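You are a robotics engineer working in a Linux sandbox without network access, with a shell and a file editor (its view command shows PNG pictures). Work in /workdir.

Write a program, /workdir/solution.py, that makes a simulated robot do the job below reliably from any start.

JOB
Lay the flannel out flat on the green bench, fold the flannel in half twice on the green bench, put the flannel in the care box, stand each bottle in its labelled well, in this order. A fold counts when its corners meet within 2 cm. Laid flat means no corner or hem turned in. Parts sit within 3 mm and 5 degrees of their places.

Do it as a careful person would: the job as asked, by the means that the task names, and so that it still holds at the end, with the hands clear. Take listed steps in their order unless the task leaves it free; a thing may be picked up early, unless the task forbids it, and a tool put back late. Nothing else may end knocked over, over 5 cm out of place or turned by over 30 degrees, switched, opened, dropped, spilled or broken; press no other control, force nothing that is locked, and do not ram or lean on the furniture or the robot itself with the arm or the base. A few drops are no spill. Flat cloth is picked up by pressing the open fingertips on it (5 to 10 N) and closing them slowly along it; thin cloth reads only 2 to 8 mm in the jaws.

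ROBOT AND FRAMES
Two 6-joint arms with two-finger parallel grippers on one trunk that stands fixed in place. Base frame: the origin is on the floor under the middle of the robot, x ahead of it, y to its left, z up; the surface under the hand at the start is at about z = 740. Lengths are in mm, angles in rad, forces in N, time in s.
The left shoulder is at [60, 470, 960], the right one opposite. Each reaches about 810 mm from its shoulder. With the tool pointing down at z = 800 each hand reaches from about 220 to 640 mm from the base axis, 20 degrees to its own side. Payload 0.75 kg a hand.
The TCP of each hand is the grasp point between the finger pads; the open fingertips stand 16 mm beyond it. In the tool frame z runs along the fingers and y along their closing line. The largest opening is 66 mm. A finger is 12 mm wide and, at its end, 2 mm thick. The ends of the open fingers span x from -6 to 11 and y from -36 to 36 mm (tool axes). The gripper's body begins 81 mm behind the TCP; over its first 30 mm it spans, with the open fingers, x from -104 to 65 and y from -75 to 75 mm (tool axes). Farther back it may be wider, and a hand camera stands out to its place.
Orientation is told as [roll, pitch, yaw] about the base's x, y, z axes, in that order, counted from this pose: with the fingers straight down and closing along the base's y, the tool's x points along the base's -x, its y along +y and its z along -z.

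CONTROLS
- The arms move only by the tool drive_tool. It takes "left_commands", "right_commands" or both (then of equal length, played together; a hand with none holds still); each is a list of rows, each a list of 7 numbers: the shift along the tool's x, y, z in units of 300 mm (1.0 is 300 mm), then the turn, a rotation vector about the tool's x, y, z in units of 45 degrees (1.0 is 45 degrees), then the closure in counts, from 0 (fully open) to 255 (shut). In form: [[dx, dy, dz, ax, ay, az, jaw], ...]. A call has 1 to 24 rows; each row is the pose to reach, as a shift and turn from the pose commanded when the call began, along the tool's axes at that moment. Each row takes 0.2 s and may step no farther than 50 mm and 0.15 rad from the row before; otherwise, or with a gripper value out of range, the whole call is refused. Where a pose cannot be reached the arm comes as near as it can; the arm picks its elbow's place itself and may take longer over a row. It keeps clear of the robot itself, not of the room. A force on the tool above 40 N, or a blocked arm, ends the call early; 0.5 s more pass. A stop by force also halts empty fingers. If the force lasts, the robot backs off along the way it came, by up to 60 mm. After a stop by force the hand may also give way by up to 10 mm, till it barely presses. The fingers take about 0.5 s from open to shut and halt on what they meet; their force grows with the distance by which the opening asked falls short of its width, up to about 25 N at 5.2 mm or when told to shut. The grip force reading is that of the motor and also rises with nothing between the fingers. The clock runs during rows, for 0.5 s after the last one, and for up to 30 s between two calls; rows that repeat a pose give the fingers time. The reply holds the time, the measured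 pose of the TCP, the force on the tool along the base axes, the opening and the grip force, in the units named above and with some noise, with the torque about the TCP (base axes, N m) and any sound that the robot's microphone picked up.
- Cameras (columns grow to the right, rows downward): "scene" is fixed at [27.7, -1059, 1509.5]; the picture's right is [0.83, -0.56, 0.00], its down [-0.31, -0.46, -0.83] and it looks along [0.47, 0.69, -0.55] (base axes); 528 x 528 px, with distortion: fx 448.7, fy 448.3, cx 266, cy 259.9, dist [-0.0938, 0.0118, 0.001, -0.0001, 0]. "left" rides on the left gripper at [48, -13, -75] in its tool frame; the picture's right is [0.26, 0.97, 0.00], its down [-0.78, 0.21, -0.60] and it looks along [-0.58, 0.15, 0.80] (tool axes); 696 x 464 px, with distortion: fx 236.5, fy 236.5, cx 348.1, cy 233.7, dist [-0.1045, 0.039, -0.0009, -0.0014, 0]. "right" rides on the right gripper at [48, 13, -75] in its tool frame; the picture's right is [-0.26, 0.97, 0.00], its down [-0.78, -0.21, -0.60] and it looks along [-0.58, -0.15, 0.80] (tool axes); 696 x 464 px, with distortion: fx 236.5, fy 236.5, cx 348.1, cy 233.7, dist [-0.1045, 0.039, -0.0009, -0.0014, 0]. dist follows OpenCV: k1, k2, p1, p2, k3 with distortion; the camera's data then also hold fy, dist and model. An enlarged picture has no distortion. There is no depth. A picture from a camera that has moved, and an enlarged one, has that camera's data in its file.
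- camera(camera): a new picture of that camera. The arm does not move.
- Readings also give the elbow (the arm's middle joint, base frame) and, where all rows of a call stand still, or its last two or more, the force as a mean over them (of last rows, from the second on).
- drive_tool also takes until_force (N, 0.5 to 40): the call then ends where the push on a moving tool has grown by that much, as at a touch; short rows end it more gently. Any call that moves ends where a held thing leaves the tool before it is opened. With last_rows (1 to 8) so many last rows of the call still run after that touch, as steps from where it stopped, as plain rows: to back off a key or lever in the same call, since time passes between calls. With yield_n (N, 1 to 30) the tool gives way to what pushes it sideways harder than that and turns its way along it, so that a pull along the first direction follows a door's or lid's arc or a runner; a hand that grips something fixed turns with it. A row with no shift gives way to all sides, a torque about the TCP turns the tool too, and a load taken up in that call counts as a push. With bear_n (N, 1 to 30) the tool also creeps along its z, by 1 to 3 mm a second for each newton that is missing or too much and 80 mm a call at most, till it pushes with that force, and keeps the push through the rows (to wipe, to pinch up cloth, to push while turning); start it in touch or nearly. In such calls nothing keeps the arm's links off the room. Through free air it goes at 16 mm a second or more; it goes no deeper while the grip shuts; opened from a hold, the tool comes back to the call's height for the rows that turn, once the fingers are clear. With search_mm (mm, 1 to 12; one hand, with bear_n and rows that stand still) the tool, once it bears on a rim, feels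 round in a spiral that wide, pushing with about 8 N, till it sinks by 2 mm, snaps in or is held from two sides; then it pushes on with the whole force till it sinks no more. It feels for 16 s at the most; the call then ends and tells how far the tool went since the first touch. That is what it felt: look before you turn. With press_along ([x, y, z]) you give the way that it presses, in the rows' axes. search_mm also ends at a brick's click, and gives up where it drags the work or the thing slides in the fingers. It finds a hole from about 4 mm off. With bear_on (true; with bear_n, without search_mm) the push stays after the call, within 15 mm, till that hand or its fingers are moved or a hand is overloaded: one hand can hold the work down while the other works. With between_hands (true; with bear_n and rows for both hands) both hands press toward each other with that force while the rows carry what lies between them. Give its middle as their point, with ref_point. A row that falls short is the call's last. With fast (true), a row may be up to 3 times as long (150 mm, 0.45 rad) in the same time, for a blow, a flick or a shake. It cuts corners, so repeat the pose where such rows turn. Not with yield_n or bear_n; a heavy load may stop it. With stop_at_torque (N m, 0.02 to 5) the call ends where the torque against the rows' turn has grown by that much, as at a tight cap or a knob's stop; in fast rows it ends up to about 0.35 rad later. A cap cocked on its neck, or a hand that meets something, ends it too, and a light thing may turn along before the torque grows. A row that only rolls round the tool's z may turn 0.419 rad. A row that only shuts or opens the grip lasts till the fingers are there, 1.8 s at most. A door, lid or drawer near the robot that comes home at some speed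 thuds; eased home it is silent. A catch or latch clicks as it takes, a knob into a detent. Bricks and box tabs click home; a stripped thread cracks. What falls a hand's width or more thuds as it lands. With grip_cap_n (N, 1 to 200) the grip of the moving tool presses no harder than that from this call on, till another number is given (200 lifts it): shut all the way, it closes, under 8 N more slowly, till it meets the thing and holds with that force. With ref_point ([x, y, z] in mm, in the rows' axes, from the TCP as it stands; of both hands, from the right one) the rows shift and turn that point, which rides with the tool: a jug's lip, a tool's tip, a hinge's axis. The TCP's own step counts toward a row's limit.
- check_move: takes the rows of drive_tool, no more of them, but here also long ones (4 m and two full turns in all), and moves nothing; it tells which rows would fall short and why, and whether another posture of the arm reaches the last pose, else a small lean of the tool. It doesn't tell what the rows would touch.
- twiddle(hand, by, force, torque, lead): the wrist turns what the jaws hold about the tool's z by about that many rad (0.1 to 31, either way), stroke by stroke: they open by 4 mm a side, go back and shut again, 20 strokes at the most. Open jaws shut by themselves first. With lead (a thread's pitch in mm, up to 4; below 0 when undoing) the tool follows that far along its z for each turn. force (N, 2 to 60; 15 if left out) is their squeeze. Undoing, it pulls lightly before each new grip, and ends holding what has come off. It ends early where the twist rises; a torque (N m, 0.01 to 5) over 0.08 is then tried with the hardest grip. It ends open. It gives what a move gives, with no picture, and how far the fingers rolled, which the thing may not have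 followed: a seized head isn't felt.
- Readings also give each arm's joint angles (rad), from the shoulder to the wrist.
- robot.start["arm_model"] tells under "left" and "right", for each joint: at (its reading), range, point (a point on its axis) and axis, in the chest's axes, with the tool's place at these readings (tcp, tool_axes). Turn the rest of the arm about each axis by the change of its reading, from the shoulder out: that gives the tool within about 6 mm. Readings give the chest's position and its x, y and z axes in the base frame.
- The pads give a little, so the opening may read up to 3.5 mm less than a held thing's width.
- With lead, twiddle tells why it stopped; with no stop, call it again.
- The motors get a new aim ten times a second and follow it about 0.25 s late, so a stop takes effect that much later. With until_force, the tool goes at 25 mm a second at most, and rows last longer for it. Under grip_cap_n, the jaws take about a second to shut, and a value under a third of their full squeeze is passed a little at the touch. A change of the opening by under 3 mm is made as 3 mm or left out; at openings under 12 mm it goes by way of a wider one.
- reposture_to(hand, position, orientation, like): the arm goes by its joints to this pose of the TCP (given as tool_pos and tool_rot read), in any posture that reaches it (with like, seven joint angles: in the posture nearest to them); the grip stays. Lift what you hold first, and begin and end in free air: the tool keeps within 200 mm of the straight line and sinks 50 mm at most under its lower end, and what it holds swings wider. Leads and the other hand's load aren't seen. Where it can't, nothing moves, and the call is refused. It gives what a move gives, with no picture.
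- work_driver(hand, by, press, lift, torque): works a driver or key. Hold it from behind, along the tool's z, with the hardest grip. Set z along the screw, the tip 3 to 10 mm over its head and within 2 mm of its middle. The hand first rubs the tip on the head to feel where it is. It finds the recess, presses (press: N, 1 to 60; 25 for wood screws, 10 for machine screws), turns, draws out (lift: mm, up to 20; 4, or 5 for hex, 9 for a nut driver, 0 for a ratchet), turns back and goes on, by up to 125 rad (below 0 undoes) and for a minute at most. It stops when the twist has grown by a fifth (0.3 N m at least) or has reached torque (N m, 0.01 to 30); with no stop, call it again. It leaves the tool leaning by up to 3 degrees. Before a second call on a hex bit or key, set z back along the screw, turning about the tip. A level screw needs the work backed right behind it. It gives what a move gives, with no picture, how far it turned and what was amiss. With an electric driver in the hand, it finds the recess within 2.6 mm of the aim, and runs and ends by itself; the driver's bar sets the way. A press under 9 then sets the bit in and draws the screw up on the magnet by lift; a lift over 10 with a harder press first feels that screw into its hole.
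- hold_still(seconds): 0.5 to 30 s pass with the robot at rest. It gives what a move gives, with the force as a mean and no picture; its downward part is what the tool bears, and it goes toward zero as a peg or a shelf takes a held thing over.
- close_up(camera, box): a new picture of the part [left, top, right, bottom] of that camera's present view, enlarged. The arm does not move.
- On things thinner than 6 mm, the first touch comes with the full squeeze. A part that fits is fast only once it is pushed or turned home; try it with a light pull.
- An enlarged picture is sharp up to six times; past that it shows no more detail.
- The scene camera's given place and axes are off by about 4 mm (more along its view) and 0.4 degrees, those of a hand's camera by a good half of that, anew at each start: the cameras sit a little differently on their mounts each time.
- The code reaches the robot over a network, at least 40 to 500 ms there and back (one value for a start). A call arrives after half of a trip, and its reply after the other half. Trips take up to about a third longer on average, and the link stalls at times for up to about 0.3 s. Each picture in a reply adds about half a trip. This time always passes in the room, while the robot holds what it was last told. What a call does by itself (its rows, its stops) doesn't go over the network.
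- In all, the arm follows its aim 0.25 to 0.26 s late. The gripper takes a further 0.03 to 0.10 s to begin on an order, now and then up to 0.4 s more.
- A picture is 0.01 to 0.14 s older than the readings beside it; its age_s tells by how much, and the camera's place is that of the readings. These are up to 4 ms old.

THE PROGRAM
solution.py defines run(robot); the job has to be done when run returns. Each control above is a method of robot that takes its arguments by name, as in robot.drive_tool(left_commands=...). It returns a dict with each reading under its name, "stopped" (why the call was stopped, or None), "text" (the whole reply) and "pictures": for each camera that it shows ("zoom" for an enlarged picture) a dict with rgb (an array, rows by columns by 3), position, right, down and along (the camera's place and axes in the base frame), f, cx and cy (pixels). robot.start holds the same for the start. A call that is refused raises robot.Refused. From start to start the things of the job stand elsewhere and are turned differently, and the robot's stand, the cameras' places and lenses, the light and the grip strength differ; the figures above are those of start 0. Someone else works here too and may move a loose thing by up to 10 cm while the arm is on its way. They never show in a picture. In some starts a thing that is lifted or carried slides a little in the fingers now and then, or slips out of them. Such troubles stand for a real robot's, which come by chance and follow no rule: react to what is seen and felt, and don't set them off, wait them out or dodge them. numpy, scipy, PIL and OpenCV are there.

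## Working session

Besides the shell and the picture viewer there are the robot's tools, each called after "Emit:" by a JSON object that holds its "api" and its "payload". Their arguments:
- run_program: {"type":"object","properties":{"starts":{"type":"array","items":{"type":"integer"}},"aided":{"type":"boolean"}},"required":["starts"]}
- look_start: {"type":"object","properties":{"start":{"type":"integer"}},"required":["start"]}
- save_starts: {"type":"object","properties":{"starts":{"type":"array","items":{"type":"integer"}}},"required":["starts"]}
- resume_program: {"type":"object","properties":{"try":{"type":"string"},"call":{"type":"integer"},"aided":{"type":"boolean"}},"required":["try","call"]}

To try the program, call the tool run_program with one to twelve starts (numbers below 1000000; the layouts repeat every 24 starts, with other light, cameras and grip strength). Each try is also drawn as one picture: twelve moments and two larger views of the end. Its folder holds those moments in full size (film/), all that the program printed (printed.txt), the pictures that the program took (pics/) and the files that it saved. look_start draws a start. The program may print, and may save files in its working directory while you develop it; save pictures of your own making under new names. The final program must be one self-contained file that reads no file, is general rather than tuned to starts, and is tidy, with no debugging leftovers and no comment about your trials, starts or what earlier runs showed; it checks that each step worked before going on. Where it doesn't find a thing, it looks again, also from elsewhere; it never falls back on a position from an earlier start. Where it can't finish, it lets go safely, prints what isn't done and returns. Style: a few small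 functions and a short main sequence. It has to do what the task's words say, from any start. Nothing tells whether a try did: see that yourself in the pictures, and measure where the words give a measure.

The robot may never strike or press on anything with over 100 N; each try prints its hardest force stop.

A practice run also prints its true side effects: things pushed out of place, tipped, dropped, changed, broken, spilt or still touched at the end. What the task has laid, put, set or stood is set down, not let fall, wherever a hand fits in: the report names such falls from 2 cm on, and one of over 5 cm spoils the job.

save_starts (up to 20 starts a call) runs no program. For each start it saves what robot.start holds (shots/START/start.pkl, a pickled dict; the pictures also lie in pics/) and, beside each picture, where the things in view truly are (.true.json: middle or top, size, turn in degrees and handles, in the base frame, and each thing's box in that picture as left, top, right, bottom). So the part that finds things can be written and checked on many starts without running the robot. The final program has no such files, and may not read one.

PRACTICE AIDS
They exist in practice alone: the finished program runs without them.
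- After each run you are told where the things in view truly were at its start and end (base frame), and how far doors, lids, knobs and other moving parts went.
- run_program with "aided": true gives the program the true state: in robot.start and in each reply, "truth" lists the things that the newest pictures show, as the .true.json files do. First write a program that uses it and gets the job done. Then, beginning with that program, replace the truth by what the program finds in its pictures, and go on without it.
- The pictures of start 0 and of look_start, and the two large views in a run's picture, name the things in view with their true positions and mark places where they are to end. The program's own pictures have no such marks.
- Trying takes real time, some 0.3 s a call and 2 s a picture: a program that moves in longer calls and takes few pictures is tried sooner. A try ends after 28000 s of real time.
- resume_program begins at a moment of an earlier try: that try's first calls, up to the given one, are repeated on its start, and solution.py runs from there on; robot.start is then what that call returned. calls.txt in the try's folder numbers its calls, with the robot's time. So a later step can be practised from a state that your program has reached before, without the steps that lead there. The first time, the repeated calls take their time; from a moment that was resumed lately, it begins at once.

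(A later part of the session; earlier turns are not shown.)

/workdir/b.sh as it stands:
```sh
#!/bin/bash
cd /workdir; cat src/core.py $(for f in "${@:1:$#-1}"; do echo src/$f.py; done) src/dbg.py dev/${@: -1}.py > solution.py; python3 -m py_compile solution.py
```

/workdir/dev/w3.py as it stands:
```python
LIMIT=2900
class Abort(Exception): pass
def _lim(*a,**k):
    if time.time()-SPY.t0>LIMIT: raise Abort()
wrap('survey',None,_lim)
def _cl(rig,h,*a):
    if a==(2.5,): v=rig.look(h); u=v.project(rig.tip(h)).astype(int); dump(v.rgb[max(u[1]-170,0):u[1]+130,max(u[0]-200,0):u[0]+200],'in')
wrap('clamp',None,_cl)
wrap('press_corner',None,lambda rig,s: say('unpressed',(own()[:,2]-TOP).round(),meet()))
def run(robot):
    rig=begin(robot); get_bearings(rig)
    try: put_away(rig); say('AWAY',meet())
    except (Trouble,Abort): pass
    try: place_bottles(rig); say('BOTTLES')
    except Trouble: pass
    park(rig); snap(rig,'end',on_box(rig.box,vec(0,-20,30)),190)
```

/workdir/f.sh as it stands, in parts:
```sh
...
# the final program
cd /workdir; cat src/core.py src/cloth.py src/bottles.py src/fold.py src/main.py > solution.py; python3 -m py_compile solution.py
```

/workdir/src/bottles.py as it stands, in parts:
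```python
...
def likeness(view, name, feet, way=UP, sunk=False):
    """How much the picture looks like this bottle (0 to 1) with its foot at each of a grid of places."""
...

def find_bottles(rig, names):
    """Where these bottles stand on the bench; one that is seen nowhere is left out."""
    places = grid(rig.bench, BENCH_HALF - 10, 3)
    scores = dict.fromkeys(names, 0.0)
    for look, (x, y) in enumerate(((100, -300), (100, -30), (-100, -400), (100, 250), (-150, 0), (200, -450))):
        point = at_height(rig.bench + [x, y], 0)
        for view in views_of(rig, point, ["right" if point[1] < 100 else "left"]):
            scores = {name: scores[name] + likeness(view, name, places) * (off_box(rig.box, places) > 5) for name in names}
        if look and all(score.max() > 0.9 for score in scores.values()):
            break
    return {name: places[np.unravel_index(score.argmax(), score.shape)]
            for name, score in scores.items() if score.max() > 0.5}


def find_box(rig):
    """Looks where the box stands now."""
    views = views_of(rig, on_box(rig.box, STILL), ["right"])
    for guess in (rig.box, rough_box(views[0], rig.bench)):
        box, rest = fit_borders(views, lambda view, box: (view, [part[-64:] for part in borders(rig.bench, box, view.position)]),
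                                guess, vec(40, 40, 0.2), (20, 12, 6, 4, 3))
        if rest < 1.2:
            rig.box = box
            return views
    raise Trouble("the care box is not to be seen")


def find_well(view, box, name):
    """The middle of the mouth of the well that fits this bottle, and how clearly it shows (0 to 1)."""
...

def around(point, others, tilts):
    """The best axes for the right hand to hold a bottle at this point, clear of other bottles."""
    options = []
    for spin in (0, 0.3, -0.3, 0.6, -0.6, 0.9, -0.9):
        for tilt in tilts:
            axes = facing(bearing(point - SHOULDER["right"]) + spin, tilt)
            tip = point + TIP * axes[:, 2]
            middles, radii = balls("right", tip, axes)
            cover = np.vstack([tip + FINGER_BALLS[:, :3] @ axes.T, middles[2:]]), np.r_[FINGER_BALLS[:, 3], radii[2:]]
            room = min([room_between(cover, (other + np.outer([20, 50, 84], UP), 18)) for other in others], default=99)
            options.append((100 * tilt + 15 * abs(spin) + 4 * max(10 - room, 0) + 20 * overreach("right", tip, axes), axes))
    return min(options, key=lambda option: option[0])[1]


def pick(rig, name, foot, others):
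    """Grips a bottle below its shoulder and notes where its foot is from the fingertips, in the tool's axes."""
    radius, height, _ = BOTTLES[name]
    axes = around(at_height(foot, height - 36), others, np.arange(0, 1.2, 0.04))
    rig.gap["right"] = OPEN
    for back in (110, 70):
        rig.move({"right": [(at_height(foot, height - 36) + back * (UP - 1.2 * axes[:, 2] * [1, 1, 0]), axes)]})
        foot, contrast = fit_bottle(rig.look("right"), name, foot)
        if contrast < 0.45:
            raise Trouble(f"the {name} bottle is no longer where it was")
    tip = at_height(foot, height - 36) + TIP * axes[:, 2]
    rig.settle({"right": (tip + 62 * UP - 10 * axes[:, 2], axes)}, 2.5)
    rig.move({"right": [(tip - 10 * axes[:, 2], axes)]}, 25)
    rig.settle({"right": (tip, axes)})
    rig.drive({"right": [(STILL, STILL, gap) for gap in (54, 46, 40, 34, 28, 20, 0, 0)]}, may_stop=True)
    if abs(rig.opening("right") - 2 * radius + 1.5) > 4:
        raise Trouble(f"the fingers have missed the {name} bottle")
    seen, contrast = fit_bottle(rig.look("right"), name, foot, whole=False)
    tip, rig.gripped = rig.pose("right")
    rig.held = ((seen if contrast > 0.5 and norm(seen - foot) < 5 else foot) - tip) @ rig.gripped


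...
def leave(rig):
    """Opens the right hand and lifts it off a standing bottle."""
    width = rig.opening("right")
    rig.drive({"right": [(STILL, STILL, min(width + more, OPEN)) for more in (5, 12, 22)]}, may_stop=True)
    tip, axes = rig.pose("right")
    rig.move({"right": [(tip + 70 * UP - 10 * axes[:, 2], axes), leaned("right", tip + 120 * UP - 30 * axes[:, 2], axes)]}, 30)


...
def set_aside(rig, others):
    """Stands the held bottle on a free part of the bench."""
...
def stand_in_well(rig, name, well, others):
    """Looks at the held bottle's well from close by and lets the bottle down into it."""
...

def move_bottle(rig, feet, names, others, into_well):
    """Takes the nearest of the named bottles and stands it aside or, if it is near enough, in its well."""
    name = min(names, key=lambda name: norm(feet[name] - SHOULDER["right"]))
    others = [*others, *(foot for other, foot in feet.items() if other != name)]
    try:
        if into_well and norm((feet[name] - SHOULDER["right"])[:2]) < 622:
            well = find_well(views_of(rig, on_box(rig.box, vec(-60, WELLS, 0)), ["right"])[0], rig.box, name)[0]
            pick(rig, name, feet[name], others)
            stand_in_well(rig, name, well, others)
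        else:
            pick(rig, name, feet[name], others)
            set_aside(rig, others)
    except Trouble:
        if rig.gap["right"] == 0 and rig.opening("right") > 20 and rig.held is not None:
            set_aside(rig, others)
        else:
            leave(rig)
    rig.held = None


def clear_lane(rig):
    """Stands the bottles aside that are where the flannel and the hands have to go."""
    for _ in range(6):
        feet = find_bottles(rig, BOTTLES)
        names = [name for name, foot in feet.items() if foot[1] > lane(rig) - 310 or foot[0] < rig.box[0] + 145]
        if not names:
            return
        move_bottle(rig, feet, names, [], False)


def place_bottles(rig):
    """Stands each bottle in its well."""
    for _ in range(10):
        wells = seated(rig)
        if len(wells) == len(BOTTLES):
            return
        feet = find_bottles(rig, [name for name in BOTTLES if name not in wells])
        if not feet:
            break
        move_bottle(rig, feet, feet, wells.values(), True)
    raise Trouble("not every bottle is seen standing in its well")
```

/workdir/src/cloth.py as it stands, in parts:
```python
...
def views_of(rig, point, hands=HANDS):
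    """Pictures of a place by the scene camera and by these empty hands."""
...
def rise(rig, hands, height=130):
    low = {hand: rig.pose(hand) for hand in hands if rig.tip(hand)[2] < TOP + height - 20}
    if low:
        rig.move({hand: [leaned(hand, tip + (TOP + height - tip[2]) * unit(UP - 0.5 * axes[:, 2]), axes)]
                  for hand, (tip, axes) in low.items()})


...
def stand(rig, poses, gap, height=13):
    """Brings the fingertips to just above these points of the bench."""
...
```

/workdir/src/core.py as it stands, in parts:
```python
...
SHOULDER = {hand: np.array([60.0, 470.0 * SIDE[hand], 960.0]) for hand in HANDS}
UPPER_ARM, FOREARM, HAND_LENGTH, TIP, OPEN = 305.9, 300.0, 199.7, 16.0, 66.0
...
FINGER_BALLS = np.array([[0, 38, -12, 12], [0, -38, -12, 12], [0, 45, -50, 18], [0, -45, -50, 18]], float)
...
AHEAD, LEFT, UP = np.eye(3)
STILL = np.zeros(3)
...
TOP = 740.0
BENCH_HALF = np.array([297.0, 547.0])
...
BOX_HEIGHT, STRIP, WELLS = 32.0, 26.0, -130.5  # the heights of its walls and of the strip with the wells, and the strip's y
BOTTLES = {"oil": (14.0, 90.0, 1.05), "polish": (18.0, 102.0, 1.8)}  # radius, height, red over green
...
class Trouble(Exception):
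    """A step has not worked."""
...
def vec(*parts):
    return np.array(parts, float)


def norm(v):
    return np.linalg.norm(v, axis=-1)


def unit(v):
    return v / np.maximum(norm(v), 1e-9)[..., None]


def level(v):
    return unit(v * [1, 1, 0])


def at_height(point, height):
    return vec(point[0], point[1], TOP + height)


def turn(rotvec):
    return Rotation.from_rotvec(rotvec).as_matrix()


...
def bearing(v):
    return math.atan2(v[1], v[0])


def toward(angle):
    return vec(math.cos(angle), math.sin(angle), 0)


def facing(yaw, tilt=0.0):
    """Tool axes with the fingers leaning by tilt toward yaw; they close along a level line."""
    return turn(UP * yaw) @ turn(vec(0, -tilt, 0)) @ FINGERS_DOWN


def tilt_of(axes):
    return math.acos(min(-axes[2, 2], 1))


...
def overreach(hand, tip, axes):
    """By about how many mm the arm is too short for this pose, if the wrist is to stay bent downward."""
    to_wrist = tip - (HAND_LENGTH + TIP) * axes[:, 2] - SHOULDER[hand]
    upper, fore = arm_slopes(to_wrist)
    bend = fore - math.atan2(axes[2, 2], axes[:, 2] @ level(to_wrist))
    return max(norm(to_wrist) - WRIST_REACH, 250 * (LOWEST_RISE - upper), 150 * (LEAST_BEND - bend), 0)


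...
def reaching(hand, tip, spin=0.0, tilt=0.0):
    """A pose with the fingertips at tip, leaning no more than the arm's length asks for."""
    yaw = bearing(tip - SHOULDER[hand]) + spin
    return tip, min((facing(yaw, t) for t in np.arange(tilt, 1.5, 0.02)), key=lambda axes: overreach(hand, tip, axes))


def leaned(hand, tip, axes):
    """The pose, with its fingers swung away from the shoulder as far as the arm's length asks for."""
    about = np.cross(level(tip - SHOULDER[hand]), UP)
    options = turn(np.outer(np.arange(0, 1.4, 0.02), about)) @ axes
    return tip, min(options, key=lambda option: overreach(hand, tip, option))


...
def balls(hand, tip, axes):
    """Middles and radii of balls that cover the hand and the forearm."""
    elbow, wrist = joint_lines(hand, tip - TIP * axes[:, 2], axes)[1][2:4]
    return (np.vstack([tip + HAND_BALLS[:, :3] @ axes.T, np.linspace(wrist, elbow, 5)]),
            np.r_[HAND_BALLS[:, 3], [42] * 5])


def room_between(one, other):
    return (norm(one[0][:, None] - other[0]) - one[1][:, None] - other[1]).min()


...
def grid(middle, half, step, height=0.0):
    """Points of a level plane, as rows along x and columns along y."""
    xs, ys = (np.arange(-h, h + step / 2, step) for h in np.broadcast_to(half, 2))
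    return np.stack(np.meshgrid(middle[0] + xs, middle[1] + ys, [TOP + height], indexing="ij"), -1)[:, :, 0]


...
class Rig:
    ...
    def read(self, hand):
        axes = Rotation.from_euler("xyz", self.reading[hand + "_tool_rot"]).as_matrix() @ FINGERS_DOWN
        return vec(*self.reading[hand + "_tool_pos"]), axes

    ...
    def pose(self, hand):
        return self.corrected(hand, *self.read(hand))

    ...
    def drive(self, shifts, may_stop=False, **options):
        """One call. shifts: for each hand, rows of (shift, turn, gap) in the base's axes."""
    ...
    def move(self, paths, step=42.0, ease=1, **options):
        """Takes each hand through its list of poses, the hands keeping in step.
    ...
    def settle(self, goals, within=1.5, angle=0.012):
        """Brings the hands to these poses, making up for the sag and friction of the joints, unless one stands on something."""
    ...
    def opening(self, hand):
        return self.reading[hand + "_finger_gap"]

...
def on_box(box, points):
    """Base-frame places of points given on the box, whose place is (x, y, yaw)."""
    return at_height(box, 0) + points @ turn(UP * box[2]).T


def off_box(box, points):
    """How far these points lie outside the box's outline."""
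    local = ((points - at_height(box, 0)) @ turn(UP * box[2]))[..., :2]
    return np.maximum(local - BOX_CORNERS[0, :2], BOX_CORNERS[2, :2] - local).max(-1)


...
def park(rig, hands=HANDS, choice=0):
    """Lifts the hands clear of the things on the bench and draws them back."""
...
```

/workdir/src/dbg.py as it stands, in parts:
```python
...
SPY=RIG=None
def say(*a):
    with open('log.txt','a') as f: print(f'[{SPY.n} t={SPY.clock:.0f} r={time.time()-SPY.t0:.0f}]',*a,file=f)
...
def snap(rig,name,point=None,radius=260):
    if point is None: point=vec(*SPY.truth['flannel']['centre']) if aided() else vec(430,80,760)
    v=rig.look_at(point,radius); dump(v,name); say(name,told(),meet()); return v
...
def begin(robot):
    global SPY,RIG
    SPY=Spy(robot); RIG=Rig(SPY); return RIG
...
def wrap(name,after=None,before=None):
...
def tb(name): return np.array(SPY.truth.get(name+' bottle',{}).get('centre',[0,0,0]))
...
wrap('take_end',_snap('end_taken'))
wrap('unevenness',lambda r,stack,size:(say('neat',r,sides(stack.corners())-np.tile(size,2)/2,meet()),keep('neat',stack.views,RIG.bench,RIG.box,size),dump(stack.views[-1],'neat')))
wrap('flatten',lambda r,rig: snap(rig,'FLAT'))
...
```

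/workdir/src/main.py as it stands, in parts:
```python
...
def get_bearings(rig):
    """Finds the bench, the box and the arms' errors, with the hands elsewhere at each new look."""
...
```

View /workdir/dev/m0.png

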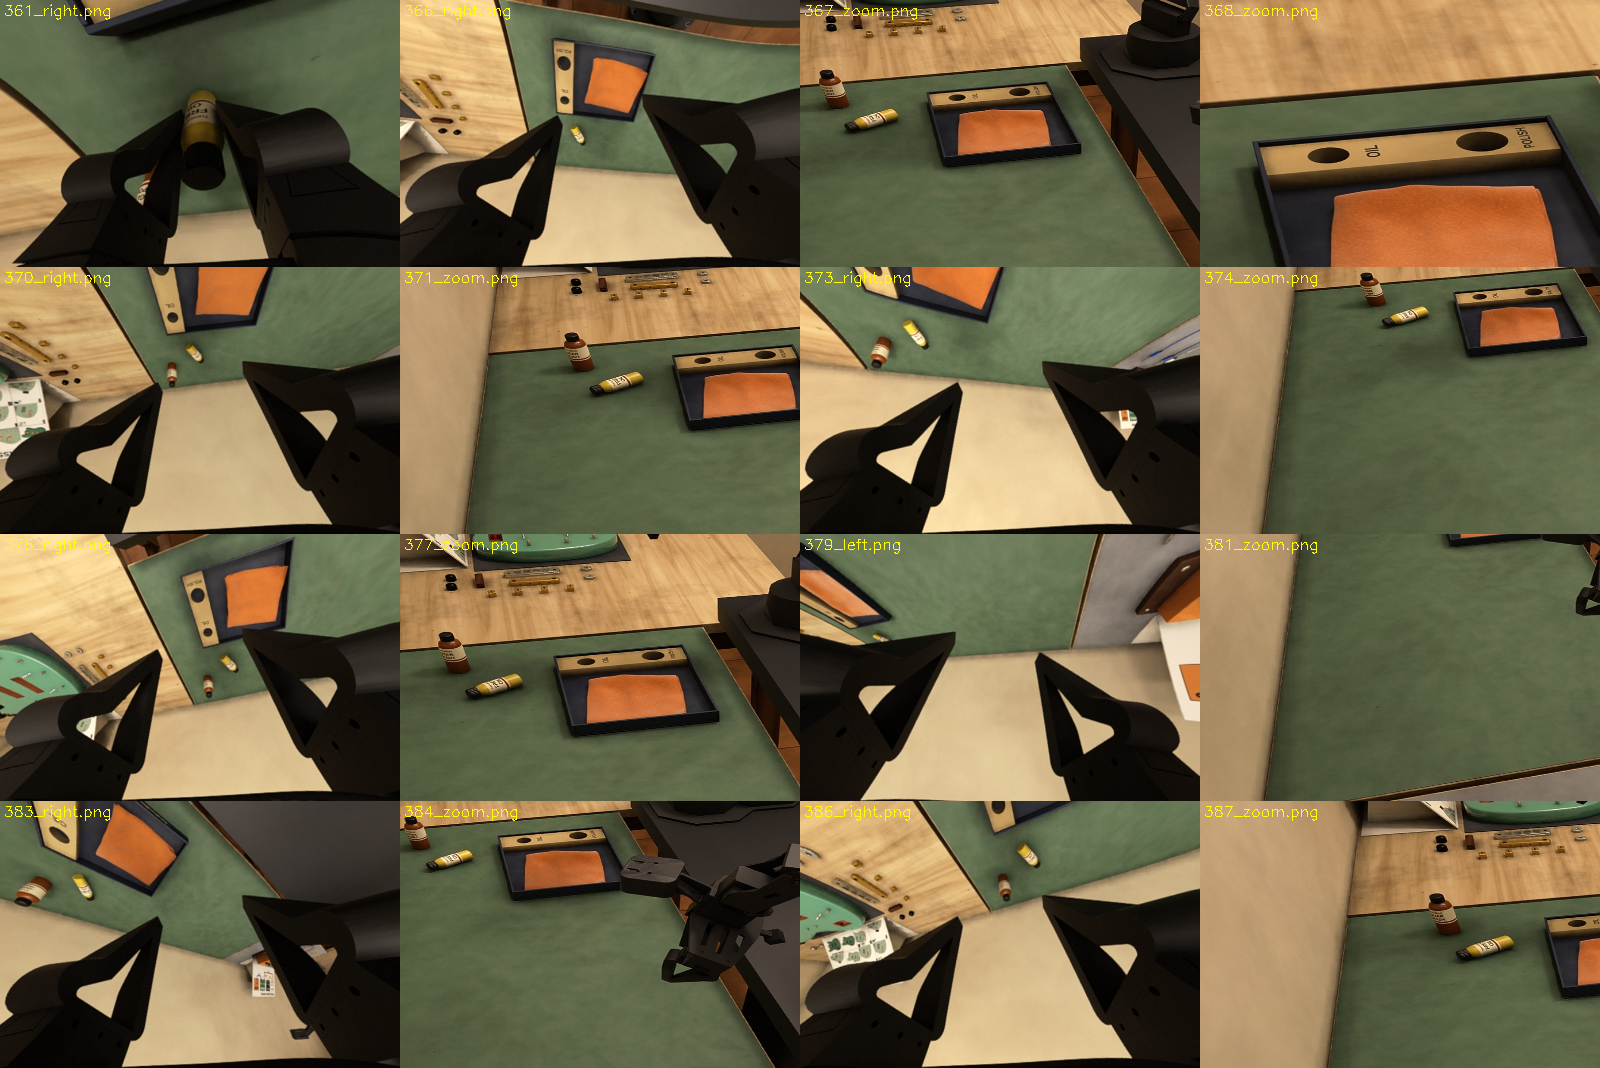

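```bash
cd /workdir && python3 - <<'E'
p='src/bottles.py'; s=open(p).read()
a=s.index('def find_bottles'); b=s.index('def find_box')
s=s[:a]+'''def looks(rig):
    """Places all over the bench, each with the pictures of it that are taken when its turn comes."""
    for offset in ((100, -300), (100, -30), (-100, -400), (100, 250), (-150, 0), (200, -450)):
        point = at_height(rig.bench + offset, 0)
        yield point, views_of(rig, point, ["right" if point[1] < 100 else "left"])


def find_bottles(rig, names):
    """Where these bottles stand on the bench; one that is seen nowhere is left out."""
    places = grid(rig.bench, BENCH_HALF - 10, 3)
    scores = dict.fromkeys(names, 0.0)
    for count, (_, views) in enumerate(looks(rig)):
        for view in views:
            scores = {name: scores[name] + likeness(view, name, places) * (off_box(rig.box, places) > 5) for name in names}
        if count and all(score.max() > 0.9 for score in scores.values()):
            break
    return {name: places[np.unravel_index(score.argmax(), score.shape)]
            for name, score in scores.items() if score.max() > 0.5}


def find_fallen(rig, name):
    """The middle of this bottle and the way from its foot to its cap, if two cameras show it lying; else None."""
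    radius, height, _ = BOTTLES[name]
    ways = turn(np.outer(np.arange(0, math.tau, 0.13), UP)) @ AHEAD
    for point, views in looks(rig):
        places = grid(point, 240, 2.5, radius)
        scores = np.min([[likeness(view, name, places - height / 2 * way, way) for way in ways] for view in views], 0)
        if scores.max() > 0.4:
            numbers, rows, columns = np.nonzero(scores > 0.8 * scores.max())
            return places[rows, columns].mean(0), unit(ways[numbers].mean(0))
    return None


'''+s[b:]
a=s.index('def around'); b=s.index('def pick')
s=s[:a]+'''def awkwardness(tip, axes, others):
    """How poorly the right hand reaches this pose and keeps clear of other bottles."""
    middles, radii = balls("right", tip, axes)
    cover = np.vstack([tip + FINGER_BALLS[:, :3] @ axes.T, middles[2:]]), np.r_[FINGER_BALLS[:, 3], radii[2:]]
    room = min([room_between(cover, (other + np.outer([20, 50, 84], UP), 18)) for other in others], default=99)
    return 4 * max(10 - room, 0) + 20 * overreach("right", tip, axes)


def around(point, others, tilts):
    """The best axes for the right hand to hold a standing bottle at this point."""
    options = [(100 * tilt + 15 * abs(spin), facing(bearing(point - SHOULDER["right"]) + spin, tilt))
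               for spin in (0, 0.3, -0.3, 0.6, -0.6, 0.9, -0.9) for tilt in tilts]
    return min(options, key=lambda option: option[0] + awkwardness(point + TIP * option[1][:, 2], option[1], others))[1]


def shut_on(rig, name):
    rig.drive({"right": [(STILL, STILL, gap) for gap in (54, 46, 40, 34, 28, 20, 0, 0)]}, may_stop=True)
    if abs(rig.opening("right") - 2 * BOTTLES[name][0] + 1.5) > 4:
        raise Trouble(f"the fingers have missed the {name} bottle")


'''+s[b:]
s=s.replace('''    rig.drive({"right": [(STILL, STILL, gap) for gap in (54, 46, 40, 34, 28, 20, 0, 0)]}, may_stop=True)
    if abs(rig.opening("right") - 2 * radius + 1.5) > 4:
        raise Trouble(f"the fingers have missed the {name} bottle")
    seen,''','''    shut_on(rig, name)
    seen,''')
s=s.replace('''in the tool's axes."""
    radius, height, _ = BOTTLES[name]
    axes = around''','''in the tool's axes."""
    height = BOTTLES[name][1]
    axes = around''')
a=s.index('def move_bottle')
s=s[:a]+'''def take_fallen(rig, name, middle, way, others):
    """Grips a lying bottle across its middle and lifts it; returns whether the fingers lean well toward its foot."""
    options = []
    for yaw in bearing(middle - SHOULDER["right"]) + np.linspace(-1.7, 1.7, 35):
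        for tilt in (0.0, 0.25, 0.5, 0.7):
            along, axes = toward(yaw) @ way, facing(yaw, tilt)
            leaning = along < 0 and tilt > 0.6
            options.append((awkwardness(at_height(middle, 5), axes, others) + 400 * (1 - abs(along)) + 20 * tilt - 60 * leaning,
                            leaning, axes))
    _, leaning, axes = min(options, key=lambda option: option[0])
    stand(rig, {"right": (middle + 8 * axes[:, 2], axes)}, OPEN, 3)
    shut_on(rig, name)
    tip, axes = rig.pose("right")
    way = unit(way - axes[:, 1] * (axes[:, 1] @ way))
    rig.held = (at_height(tip - 8 * axes[:, 2], BOTTLES[name][0]) - BOTTLES[name][1] / 2 * way - tip) @ axes
    rig.gripped = turn(np.cross(way, UP) * math.pi / 2) @ axes
    rig.move({"right": [(tip + 135 * UP, axes)]}, 25)
    return leaning


def lay_round(rig, name):
    """Lays the held bottle down beside the box, its foot turned away from the arm as far as the wrist goes."""
    spot, (tip, axes) = on_box(rig.box, vec(-30, 185, 0)), rig.pose("right")
    outward, ahead = level(spot - SHOULDER["right"]), level(-axes[:, 0])
    spin = 0 if (axes @ rig.held) @ ahead > 0 else math.copysign(1.5, np.cross(outward, ahead)[2])
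    axes = facing(bearing(outward) + spin, tilt_of(axes))
    rig.move({"right": [leaned("right", at_height(spot, height), axes) for height in (tip[2] - TOP, 25)]}, 25)
    rig.settle({"right": leaned("right", at_height(spot, 4 + 11 * math.sin(tilt_of(axes))), axes)})
    leave(rig)


def stand_up(rig, name, others):
    """Stands this bottle on the bench again, if it has fallen over; returns whether it has done so."""
    for _ in range(4):
        if not (fallen := find_fallen(rig, name)):
            break
        try:
            if take_fallen(rig, name, *fallen, others):
                rig.move({"right": [(rig.tip("right"), rig.gripped)]})
                set_aside(rig, others)
                return True
            lay_round(rig)
        except Trouble:
            leave(rig)
    return False


def move_bottle(rig, feet, names, others, into_well):
    """Takes the nearest of the named bottles and stands it aside or, if it is near enough, in its well."""
    name = min(names, key=lambda name: norm(feet[name] - SHOULDER["right"]))
    others, rig.held = [*others, *(foot for other, foot in feet.items() if other != name)], None
    try:
        if into_well and norm((feet[name] - SHOULDER["right"])[:2]) < 622:
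            well = find_well(views_of(rig, on_box(rig.box, vec(-60, WELLS, 0)), ["right"])[0], rig.box, name)[0]
            pick(rig, name, feet[name], others)
            stand_in_well(rig, name, well, others)
        else:
            pick(rig, name, feet[name], others)
            set_aside(rig, others)
    except Trouble:
        if rig.gap["right"] == 0 and rig.opening("right") > 20 and rig.held is not None:
            set_aside(rig, others)
        else:
            leave(rig)
            stand_up(rig, name, others)


'''+s[s.index('def clear_lane'):]
s=s.replace('def lay_round(rig, name):','def lay_round(rig):')
s=s.replace('''        feet = find_bottles(rig, [name for name in BOTTLES if name not in wells])
        if not feet:
            break
        move_bottle(rig, feet, feet, wells.values(), True)''','''        names = [name for name in BOTTLES if name not in wells]
        if feet := find_bottles(rig, names):
            move_bottle(rig, feet, feet, wells.values(), True)
        elif not any(stand_up(rig, name, wells.values()) for name in names):
            break''')
open(p,'w').write(s)

p='src/dbg.py'; s=open(p).read()
s=s.replace('''wrap('unevenness',lambda r,stack,size:(say('neat',r,''','''wrap('find_fallen',lambda r,rig,n: say('fallen',n,r,tb(n),SPY.truth.get(n+' bottle')))
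wrap('take_fallen',lambda r,rig,n,*a: (say('took',r,'tilt %.2f'%tilt_of(rig.pose('right')[1]),rig.held,rig.opening('right')),snap(rig,'took',rig.tip('right'),130)))
wrap('stand_up',lambda r,rig,n,*a: say('STOOD',n,r))
wrap('unevenness',lambda r,stack,size:(say('neat',np.array([r,0,0]),''')
open(p,'w').write(s)
p='dev/w3.py'; s=open(p).read()
s=s.replace("lambda rig,s: say('unpressed'","lambda rig,h,s: say('unpressed'")
open(p,'w').write(s)
E
cat > dev/w5.py <<'E'
def run(robot):
    rig=begin(robot); get_bearings(rig)
    seed=int(abs(rig.scene.position).sum()*10)%1000; rng=np.random.default_rng(seed)
    feet=find_bottles(rig,BOTTLES); name=list(BOTTLES)[seed%2]; foot=feet[name]; other=[f for n,f in feet.items() if n!=name]
    for _ in range(50):
        way=toward(rng.uniform(0,6.28))
        if all(norm(foot+k*way-o)>70 for o in other for k in (-50,50,100,150)) and off_box(rig.box,foot+130*way)>10 and (np.abs((foot+150*way)[:2]-rig.bench)<BENCH_HALF).all(): break
    rig.gap['right']=0; h=BOTTLES[name][1]-18
    rig.move({'right':[reaching('right',at_height(foot-42*way,z)) for z in (170,h)]})
    rig.move({'right':[reaching('right',at_height(foot+22*way,h))]},12); rise(rig,['right'],170); SPY.hold_still(seconds=3)
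    snap(rig,'pushed',foot,200); say('PUSHED',name,foot,way,tb(name))
    try: place_bottles(rig); say('BOTTLES')
    except Trouble: pass
    park(rig); snap(rig,'end',on_box(rig.box,vec(0,-20,30)),300)
E
./b.sh cloth bottles fold main w5
```

```text
(no output)
```

Emit:
{"api": "run_program", "payload": {"starts": [0,1,4,7,9,10,13,18], "aided": true}}

```text
start 0: the program ran to its end; ended at 317 s after 294 calls; force stops 0; side effects: none; picture: runs/111_start0/film.png
truly, at the start (base frame, mm): flannel middle [448.0, 121.0, 763.0], its own corners [[504.0, 111.0, 741.0], [465.0, 24.0, 741.0], [409.0, 71.0, 741.0], [458.0, 191.0, 766.0]], 17% lying open; green bench top [498.0, -180.0, 740.0], turned -90.0 degrees; care box top [368.0, -444.0, 744.0], turned -90.0 degrees; polish bottle middle [713.0, -410.0, 791.0], turned 87.0 degrees; oil bottle middle [665.0, -357.0, 785.0], turned 58.0 degrees; care box middle [368.0, -470.0, 756.0], turned -90.0 degrees
truly, at the end (base frame, mm): flannel middle [448.0, 121.0, 763.0], its own corners [[504.0, 111.0, 741.0], [465.0, 24.0, 741.0], [409.0, 71.0, 741.0], [458.0, 191.0, 766.0]], 17% lying open; green bench top [498.0, -180.0, 740.0], turned -90.0 degrees; care box top [368.0, -452.0, 744.0], turned -90.0 degrees; polish bottle middle [315.0, -583.0, 795.0], turned 57.0 degrees; oil bottle middle [426.0, -584.0, 789.0], turned -76.0 degrees; blue lead middle [299.0, 550.0, 743.0]; blue plug middle [416.0, 490.0, 747.0], turned -90.0 degrees; blue plug middle [416.0, 610.0, 747.0], turned -90.0 degrees; care box middle [367.0, -478.0, 756.0], turned -90.0 degrees

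start 1: the program ran to its end; ended at 229 s after 230 calls; force stops 0; side effects: none; picture: runs/111_start1/film.png
truly, at the start (base frame, mm): flannel middle [422.0, 139.0, 761.0], its own corners [[462.0, 102.0, 741.0], [398.0, 39.0, 748.0], [372.0, 92.0, 751.0], [473.0, 277.0, 744.0]], 28% lying open; green bench top [498.0, -80.0, 740.0], turned -90.0 degrees; care box top [368.0, -344.0, 744.0], turned -90.0 degrees; polish bottle middle [543.0, -327.0, 791.0], turned -174.0 degrees; oil bottle middle [656.0, -238.0, 785.0], turned -60.0 degrees; care box middle [368.0, -370.0, 756.0], turned -90.0 degrees
truly, at the end (base frame, mm): flannel middle [422.0, 139.0, 761.0], its own corners [[462.0, 102.0, 741.0], [398.0, 39.0, 748.0], [372.0, 92.0, 751.0], [473.0, 277.0, 744.0]], 28% lying open; green bench top [498.0, -80.0, 740.0], turned -90.0 degrees; care box top [370.0, -344.0, 744.0], turned -90.0 degrees; polish bottle middle [320.0, -475.0, 795.0], turned 170.0 degrees; oil bottle middle [430.0, -474.0, 789.0], turned -81.0 degrees; blue lead middle [299.0, 650.0, 743.0]; care box middle [371.0, -370.0, 756.0], turned -90.0 degrees; blue plug middle [416.0, 590.0, 747.0], turned -90.0 degrees; blue plug middle [416.0, 710.0, 747.0], turned -90.0 degrees

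start 4: the program ran to its end; ended at 626 s after 543 calls; force stops 0; side effects: none; picture: runs/111_start4/film.png
truly, at the start (base frame, mm): flannel middle [460.0, 199.0, 765.0], its own corners [[501.0, 184.0, 741.0], [438.0, 103.0, 741.0], [414.0, 166.0, 742.0], [473.0, 348.0, 742.0]], 24% lying open; green bench top [498.0, -80.0, 740.0], turned -90.0 degrees; care box top [368.0, -344.0, 744.0], turned -90.0 degrees; polish bottle middle [630.0, -526.0, 791.0], turned 46.0 degrees; oil bottle middle [573.0, -292.0, 785.0], turned -140.0 degrees; care box middle [368.0, -370.0, 756.0], turned -90.0 degrees
truly, at the end (base frame, mm): flannel middle [460.0, 199.0, 765.0], its own corners [[501.0, 184.0, 741.0], [438.0, 103.0, 741.0], [414.0, 166.0, 742.0], [473.0, 348.0, 742.0]], 24% lying open; green bench top [498.0, -80.0, 740.0], turned -90.0 degrees; care box top [368.0, -344.0, 744.0], turned -90.0 degrees; polish bottle middle [630.0, -526.0, 791.0], turned 46.0 degrees; oil bottle middle [339.0, -158.0, 754.0], turned 52.0 degrees; blue plug middle [416.0, 590.0, 747.0], turned -90.0 degrees; blue lead middle [299.0, 650.0, 743.0]; blue plug middle [416.0, 710.0, 747.0], turned -90.0 degrees; white plug middle [409.0, 759.0, 746.0], turned -90.0 degrees; saddle middle [408.0, -880.0, 747.0], turned -95.0 degrees

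start 7: the program ran to its end; ended at 390 s after 320 calls; force stops 1, the hardest at 40 N; side effects: none; picture: runs/111_start7/film.png
truly, at the start (base frame, mm): flannel middle [424.0, 238.0, 760.0], its own corners [[485.0, 242.0, 741.0], [520.0, 174.0, 759.0], [385.0, 178.0, 748.0], [404.0, 365.0, 741.0]], 26% lying open; green bench top [548.0, 20.0, 740.0], turned -90.0 degrees; care box top [418.0, -244.0, 744.0], turned -90.0 degrees; polish bottle middle [605.0, -277.0, 791.0], turned -21.0 degrees; oil bottle middle [603.0, -184.0, 785.0], turned -55.0 degrees; saddle middle [458.0, -780.0, 747.0], turned -95.0 degrees; height wheel middle [413.0, -845.0, 744.0], turned -90.0 degrees; saddle middle [508.0, -780.0, 747.0], turned -91.0 degrees; tailpiece middle [523.0, -835.0, 747.0], turned -92.0 degrees; saddle middle [558.0, -780.0, 747.0], turned -87.0 degrees; bridge bar middle [523.0, -895.0, 745.0], turned -88.0 degrees; saddle middle [608.0, -780.0, 747.0], turned -83.0 degrees; wooden thumb rest middle [628.0, -865.0, 748.0], turned -90.0 degrees
truly, at the end (base frame, mm): flannel middle [424.0, 238.0, 760.0], its own corners [[485.0, 242.0, 741.0], [520.0, 174.0, 759.0], [385.0, 178.0, 748.0], [404.0, 365.0, 741.0]], 26% lying open; green bench top [548.0, 20.0, 740.0], turned -90.0 degrees; care box top [420.0, -243.0, 744.0], turned -89.0 degrees; polish bottle middle [369.0, -375.0, 795.0], turned -49.0 degrees; oil bottle middle [480.0, -374.0, 789.0], turned -69.0 degrees; care box middle [420.0, -269.0, 756.0], turned -89.0 degrees; blue plug middle [466.0, 690.0, 747.0], turned -90.0 degrees; blue lead middle [349.0, 750.0, 743.0]

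start 9: the program ran to its end; ended at 936 s after 769 calls; force stops 0; side effects: none; picture: runs/111_start9/film.png
truly, at the start (base frame, mm): flannel middle [495.0, 362.0, 763.0], its own corners [[532.0, 371.0, 741.0], [522.0, 273.0, 741.0], [460.0, 315.0, 741.0], [452.0, 494.0, 742.0]], 25% lying open; green bench top [598.0, 20.0, 740.0], turned -90.0 degrees; care box top [468.0, -244.0, 744.0], turned -90.0 degrees; polish bottle middle [709.0, -231.0, 791.0], turned 159.0 degrees; oil bottle middle [734.0, -336.0, 785.0], turned 10.0 degrees; saddle middle [508.0, -780.0, 747.0], turned -95.0 degrees; height wheel middle [463.0, -845.0, 744.0], turned -90.0 degrees; saddle middle [558.0, -780.0, 747.0], turned -91.0 degrees; tailpiece middle [573.0, -835.0, 747.0], turned -92.0 degrees; saddle middle [608.0, -780.0, 747.0], turned -87.0 degrees; bridge bar middle [573.0, -895.0, 745.0], turned -88.0 degrees; saddle middle [658.0, -780.0, 747.0], turned -83.0 degrees
truly, at the end (base frame, mm): flannel middle [495.0, 362.0, 763.0], its own corners [[532.0, 371.0, 741.0], [522.0, 273.0, 741.0], [460.0, 315.0, 741.0], [452.0, 494.0, 742.0]], 25% lying open; green bench top [598.0, 20.0, 740.0], turned -90.0 degrees; care box top [468.0, -245.0, 744.0], turned -90.0 degrees; polish bottle middle [771.0, -219.0, 758.0], turned 101.0 degrees; oil bottle middle [525.0, -377.0, 789.0], turned 45.0 degrees; blue lead middle [399.0, 750.0, 743.0]; care box middle [467.0, -271.0, 756.0], turned -90.0 degrees; blue plug middle [516.0, 690.0, 747.0], turned -90.0 degrees; blue plug middle [516.0, 810.0, 747.0], turned -90.0 degrees

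start 10: the program ran to its end; ended at 319 s after 275 calls; force stops 0; side effects: none; picture: runs/111_start10/film.png
truly, at the start (base frame, mm): flannel middle [456.0, 218.0, 766.0], its own corners [[498.0, 197.0, 741.0], [421.0, 123.0, 741.0], [430.0, 179.0, 741.0], [494.0, 366.0, 756.0]], 24% lying open; green bench top [598.0, -80.0, 740.0], turned -90.0 degrees; care box top [468.0, -344.0, 744.0], turned -90.0 degrees; polish bottle middle [757.0, -342.0, 791.0], turned -23.0 degrees; oil bottle middle [651.0, -315.0, 785.0], turned 169.0 degrees; saddle middle [508.0, -880.0, 747.0], turned -95.0 degrees; height wheel middle [463.0, -945.0, 744.0], turned -90.0 degrees; saddle middle [558.0, -880.0, 747.0], turned -91.0 degrees
truly, at the end (base frame, mm): flannel middle [456.0, 218.0, 766.0], its own corners [[498.0, 197.0, 741.0], [421.0, 123.0, 741.0], [430.0, 179.0, 741.0], [494.0, 366.0, 756.0]], 24% lying open; green bench top [598.0, -80.0, 740.0], turned -90.0 degrees; care box top [467.0, -345.0, 744.0], turned -90.0 degrees; polish bottle middle [504.0, -279.0, 795.0], turned -154.0 degrees; oil bottle middle [524.0, -475.0, 789.0], turned 153.0 degrees; blue lead middle [399.0, 650.0, 743.0]; care box middle [467.0, -371.0, 756.0], turned -90.0 degrees; blue plug middle [516.0, 590.0, 747.0], turned -90.0 degrees; blue plug middle [516.0, 710.0, 747.0], turned -90.0 degrees; white plug middle [509.0, 759.0, 746.0], turned -90.0 degrees

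start 13: the program ran to its end; ended at 333 s after 282 calls; force stops 0; side effects: none; picture: runs/111_start13/film.png
truly, at the start (base frame, mm): flannel middle [464.0, 234.0, 765.0], its own corners [[506.0, 218.0, 741.0], [471.0, 122.0, 749.0], [418.0, 205.0, 741.0], [458.0, 384.0, 756.0]], 23% lying open; green bench top [498.0, -80.0, 740.0], turned -90.0 degrees; care box top [368.0, -344.0, 744.0], turned -90.0 degrees; polish bottle middle [613.0, -206.0, 791.0], turned -37.0 degrees; oil bottle middle [668.0, -443.0, 785.0], turned -127.0 degrees; saddle middle [408.0, -880.0, 747.0], turned -95.0 degrees; height wheel middle [363.0, -945.0, 744.0], turned -90.0 degrees; saddle middle [458.0, -880.0, 747.0], turned -91.0 degrees; saddle middle [508.0, -880.0, 747.0], turned -87.0 degrees; tailpiece middle [473.0, -935.0, 747.0], turned -92.0 degrees; saddle middle [558.0, -880.0, 747.0], turned -83.0 degrees; care box middle [368.0, -370.0, 756.0], turned -90.0 degrees; wooden thumb rest middle [578.0, -965.0, 748.0], turned -90.0 degrees
truly, at the end (base frame, mm): flannel middle [464.0, 234.0, 765.0], its own corners [[506.0, 218.0, 741.0], [471.0, 122.0, 749.0], [418.0, 205.0, 741.0], [458.0, 384.0, 756.0]], 23% lying open; green bench top [498.0, -80.0, 740.0], turned -90.0 degrees; care box top [368.0, -345.0, 744.0], turned -90.0 degrees; polish bottle middle [317.0, -476.0, 795.0], turned 72.0 degrees; oil bottle middle [428.0, -476.0, 789.0], turned -130.0 degrees; blue plug middle [416.0, 590.0, 747.0], turned -90.0 degrees; blue lead middle [299.0, 650.0, 743.0]; care box middle [368.0, -371.0, 756.0], turned -90.0 degrees; blue plug middle [416.0, 710.0, 747.0], turned -90.0 degrees; white plug middle [410.0, 759.0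, 746.0], turned -90.0 degrees

start 18: the program ran to its end; ended at 905 s after 763 calls; force stops 0; side effects: none; picture: runs/111_start18/film.png
truly, at the start (base frame, mm): flannel middle [461.0, 294.0, 762.0], its own corners [[525.0, 290.0, 741.0], [500.0, 189.0, 743.0], [392.0, 263.0, 745.0], [476.0, 431.0, 741.0]], 25% lying open; green bench top [598.0, 20.0, 740.0], turned -90.0 degrees; care box top [468.0, -244.0, 744.0], turned -90.0 degrees; polish bottle middle [680.0, -195.0, 791.0], turned -58.0 degrees; oil bottle middle [502.0, -76.0, 785.0], turned -84.0 degrees; saddle middle [508.0, -780.0, 747.0], turned -95.0 degrees; saddle middle [558.0, -780.0, 747.0], turned -91.0 degrees; tailpiece middle [573.0, -835.0, 747.0], turned -92.0 degrees; saddle middle [608.0, -780.0, 747.0], turned -87.0 degrees; bridge bar middle [573.0, -895.0, 745.0], turned -88.0 degrees; saddle middle [658.0, -780.0, 747.0], turned -83.0 degrees; wooden thumb rest middle [678.0, -865.0, 748.0], turned -90.0 degrees
truly, at the end (base frame, mm): flannel middle [461.0, 294.0, 762.0], its own corners [[525.0, 290.0, 741.0], [500.0, 189.0, 743.0], [392.0, 263.0, 745.0], [476.0, 431.0, 741.0]], 25% lying open; green bench top [598.0, 20.0, 740.0], turned -90.0 degrees; care box top [470.0, -244.0, 744.0], turned -90.0 degrees; polish bottle middle [723.0, -147.0, 758.0], turned -43.0 degrees; oil bottle middle [528.0, -375.0, 789.0], turned -113.0 degrees; care box middle [470.0, -270.0, 756.0], turned -90.0 degrees; blue plug middle [516.0, 690.0, 747.0], turned -90.0 degrees; blue lead middle [399.0, 750.0, 743.0]
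```

```bash
cd /workdir; for s in 0 1 4 7 9 10 18; do echo "== $s"; grep -E "PUSHED|fallen|took|STOOD|TROUBLE|STOP|picked|BOTTLES|WRIST|lowered" runs/111_start$s/log.txt | grep -v "took \[\[" | sed -E "s/ t=[0-9]+ r=[0-9]+//; s/\{'name.*//; s/array//g" | cut -c1-130 | head -16; done; grep -m1 -h "fallen" runs/111_start4/log.txt
```

```text
== 0
[66] PUSHED oil [ 663.4 -358.7  740. ] [-0.4 -0.9  0. ] [ 650. -392.  754.]
[101] picked polish held [31.   1.1 41.5] tilt 0.48 gap 34.6
[113] lowered to 0.5 off [ 8.3 -1.8] [-5.0, -0.9, 3.9]
[149] picked polish held [-1.2  0.9 47.6] tilt 0.00 gap 34.6
[165] lowered to 19.5 off [0.8 0.3] [-1.3, 2.2, 15.8]
[188] lowered to -0.2 off [ 0.7 -1.1] [-5.4, 2.8, 7.7]
[215] fallen oil (([ 500.4, -321. ,  754. ]), ([-0.5, -0.8,  0. ])) [ 505. -323.  754.] 
[220] took True tilt 0.69 [-32.8   0.   22.8] 27.6
[238] lowered to 1.7 off [-6.6 -0.5] [12.8, 5.1, 12.6]
[240] STOOD oil True
[262] picked oil held [-2.   0.6 35.8] tilt 0.00 gap 26.2
[286] lowered to 0.1 off [0.7 0.6] [1.0, 0.1, 7.6]
[292] BOTTLES
== 1
[66] PUSHED oil [ 657.3 -238.4  740. ] [ 0. -1.  0.] [ 654. -279.  754.]
[101] picked polish held [-2.7  0.7 47.7] tilt 0.01 gap 34.4
[120] lowered to -0.7 off [-0.6  0.5] [-0.3, 0.1, 10.5]
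[149] TROUBLE the oil bottle is no longer where it was
[154] fallen oil (([ 651.2, -275.5,  754. ]), ([ 0., -1.,  0.])) [ 654. -279.  754.] 
[158] took True tilt 0.69 [-33.3   0.   22.3] 26.8
[175] lowered to 1.8 off [-0.7 -0.9] [10.7, 4.3, 12.4]
[177] STOOD oil True
[199] picked oil held [-0.1 -0.3 37.2] tilt 0.00 gap 26.4
[222] lowered to -0.2 off [2.1 0.9] [-7.6, 0.0, 5.7]
[228] BOTTLES
== 4
[66] PUSHED oil [ 571.8 -283.9  740. ] [0.7 0.8 0. ] [ 603. -264.  754.]
[81] TROUBLE the oil bottle is no longer where it was
[86] fallen oil (([ 601.6, -259.7,  754. ]), ([0.7, 0.7, 0. ])) [ 603. -264.  754.] 
[91] took False tilt 0.23 [ 43.   -0.  -21.3] 26.2
[118] fallen oil None [ 339. -158.  754.] 
[118] STOOD oil False
[145] TROUBLE the oil bottle is no longer where it was
[165] fallen oil None [ 339. -158.  754.] 
[165] STOOD oil False
[192] TROUBLE the oil bottle is no longer where it was
[212] fallen oil None [ 339. -158.  754.] 
[212] STOOD oil False
[239] TROUBLE the oil bottle is no longer where it was
[259] fallen oil None [ 339. -158.  754.] 
[259] STOOD oil False
[286] TROUBLE the oil bottle is no longer where it was
== 7
[66] PUSHED polish [ 607.2 -278.2  740. ] [ 0.9 -0.5  0. ] [ 654. -308.  758.]
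[93] TROUBLE the polish bottle is no longer where it was
[98] fallen polish (([ 656.2, -304.4,  758. ]), ([ 0.8, -0.6,  0. ])) [ 654. -308.  758.] 
[102] took False tilt 0.48 [ 43.4   0.  -35. ] 34.5
[126] fallen polish (([395. , -47.4, 758. ]), ([ 0.7, -0.7,  0. ])) [390. -51. 758.] 
[131] took True tilt 0.71 [-41.    0.   22.5] 32.1
[169] lowered to 50.8 off [-25.   12.2] [-7.7, -1.9, 5.6]
[171] STOP stopped in row 3 (right hand): the force on the tool passed its limit at 40 N (the readings are from after the stop); t
[171] TROUBLE stopped in row 3 (right hand): the force on the tool passed its limit at 40 N (the readings are from after the stop)
[176] fallen polish (([ 561.2, -516.2,  758. ]), ([-0.3, -1. ,  0. ])) [ 557. -515.  758.] 
[182] took True tilt 0.70 [-40.7   0.   22.8] 34.3
[220] lowered to 23.5 off [-23.8 -12.6] [-12.3, -4.0, 3.5]
[222] STOOD polish True
[244] picked polish held [-2.2  0.3 47.3] tilt 0.00 gap 34.4
[264] lowered to -0.4 off [1.1 0.8] [-1.4, -1.4, 6.1]
[292] picked oil held [12.1 -0.5 32.8] tilt 0.28 gap 26.4
== 9
[66] PUSHED polish [ 713.9 -232.4  740. ] [0.9 0.4 0. ] [ 771. -219.  758.]
[101] picked oil held [38.5 -0.  21.7] tilt 0.77 gap 26.2
[115] lowered to -0.2 off [ 2.  -0.7] [-5.9, 0.5, 3.2]
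[153] picked oil held [ 4.6  0.7 34. ] tilt 0.11 gap 26.3
[178] lowered to 0.2 off [-1.9 -0.8] [-7.2, -1.9, 5.9]
[204] TROUBLE the polish bottle is no longer where it was
[209] fallen polish (([ 769.2, -223.7,  758. ]), ([1. , 0.2, 0. ])) [ 771. -219.  758.] 
[216] TROUBLE the fingers have missed the polish bottle
[221] fallen polish (([ 769. , -223.7,  758. ]), ([1. , 0.2, 0. ])) [ 771. -219.  758.] 
[228] TROUBLE the fingers have missed the polish bottle
[233] fallen polish (([ 765.6, -220.2,  758. ]), ([1. , 0.2, 0. ])) [ 771. -219.  758.] 
[240] TROUBLE the fingers have missed the polish bottle
[245] fallen polish (([ 767.4, -225.4,  758. ]), ([1. , 0.2, 0. ])) [ 771. -219.  758.] 
[252] TROUBLE the fingers have missed the polish bottle
[254] STOOD polish False
[279] TROUBLE the polish bottle is no longer where it was
== 10
[66] PUSHED polish [ 760.  -349.1  740. ] [ 0.5 -0.9  0. ] [ 786. -391.  758.]
[104] picked oil held [10.6 -0.9 32.1] tilt 0.24 gap 26.7
[127] lowered to 0.1 off [-2.9 -0.3] [-4.1, 0.1, 9.3]
[152] WRIST right [0.089, 0.19, 0.0, 1.953, -0.522, 0.021, 0.534] [591.2, -424.9, 969.0]
[153] TROUBLE the polish bottle is no longer where it was
[154] WRIST right [0.089, 0.192, 0.0, 1.953, -0.524, 0.021, 0.534] [591.6, -424.8, 969.4]
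[158] fallen polish (([ 781.7, -391.6,  758. ]), ([ 0.6, -0.8,  0. ])) [ 786. -391.  758.] 
[162] took False tilt 0.67 [ 37.7  -0.  -42.4] 35.4
[186] fallen polish (([ 448.8, -190.1,  758. ]), ([ 0.6, -0.8,  0. ])) [ 447. -173.  758.] 
[191] took True tilt 0.69 [-40.   -0.   23.7] 34.5
[230] lowered to 49.4 off [-142.2  163.8] [-2.1, -2.0, 2.1]
[232] STOOD polish True
[273] fallen polish None [ 504. -279.  795.] 
[273] STOOD polish False
[273] TROUBLE not every bottle is seen standing in its well
== 18
[66] PUSHED polish [ 691.1 -183.3  740. ] [0.8 0.6 0. ] [ 723. -147.  758.]
[98] picked oil held [ 8.  -0.8 32.5] tilt 0.19 gap 26.4
[117] lowered to -0.2 off [1.4 0.1] [-11.0, -1.9, 2.7]
[139] WRIST right [0.494, 0.236, 0.0, 1.923, 1.107, 0.04, -1.196] [533.5, -206.5, 958.0]
[140] TROUBLE the polish bottle is no longer where it was
[141] WRIST right [0.494, 0.236, 0.0, 1.922, 1.124, 0.04, -1.203] [534.0, -206.5, 958.4]
[145] fallen polish (([ 727.3, -144. ,  758. ]), ([0.7, 0.8, 0. ])) [ 723. -147.  758.] 
[152] TROUBLE the fingers have missed the polish bottle
[157] fallen polish (([ 726.9, -142.6,  758. ]), ([0.7, 0.7, 0. ])) [ 723. -147.  758.] 
[164] TROUBLE the fingers have missed the polish bottle
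[169] fallen polish (([ 726.7, -142.2,  758. ]), ([0.7, 0.7, 0. ])) [ 723. -147.  758.] 
[176] TROUBLE the fingers have missed the polish bottle
[181] fallen polish (([ 727.6, -144.3,  758. ]), ([0.7, 0.7, 0. ])) [ 723. -147.  758.] 
[188] TROUBLE the fingers have missed the polish bottle
[190] STOOD polish False
[210] WRIST right [0.489, 0.284, 0.0, 1.874, 0.653, 0.026, -0.709] [548.6, -206.6, 951.3]
[86 t=108 r=132] fallen oil (array([ 601.6, -259.7,  754. ]), array([0.7, 0.7, 0. ])) [ 603. -264.  754.] {'name': 'oil bottle', 'centre': [603.0, -264.0, 754.0], 'size': [28.0, 28.0, 90.0], 'yaw': 133.0, 'tilt': 90, 'foot_top_z': [739.0, 769.0]}
```

```bash
cd /workdir && python3 - <<'E'
import cv2,numpy as np,glob
fs=sorted(glob.glob('/workdir/runs/111_start4/pics/*.png')); fs=[f for f in fs if 98<=int(f.split('/')[-1][:3])<=135]
ims=[]
for f in fs[:12]:
    im=cv2.resize(cv2.imread(f),(400,267)); cv2.putText(im,f.split('/')[-1],(3,15),0,.5,(0,255,255),1); ims.append(im)
while len(ims)%4: ims.append(ims[0]*0)
cv2.imwrite('/workdir/dev/m0.png',np.vstack([np.hstack(ims[i:i+4]) for i in range(0,len(ims),4)]))
E
```

```text
(no output)
```

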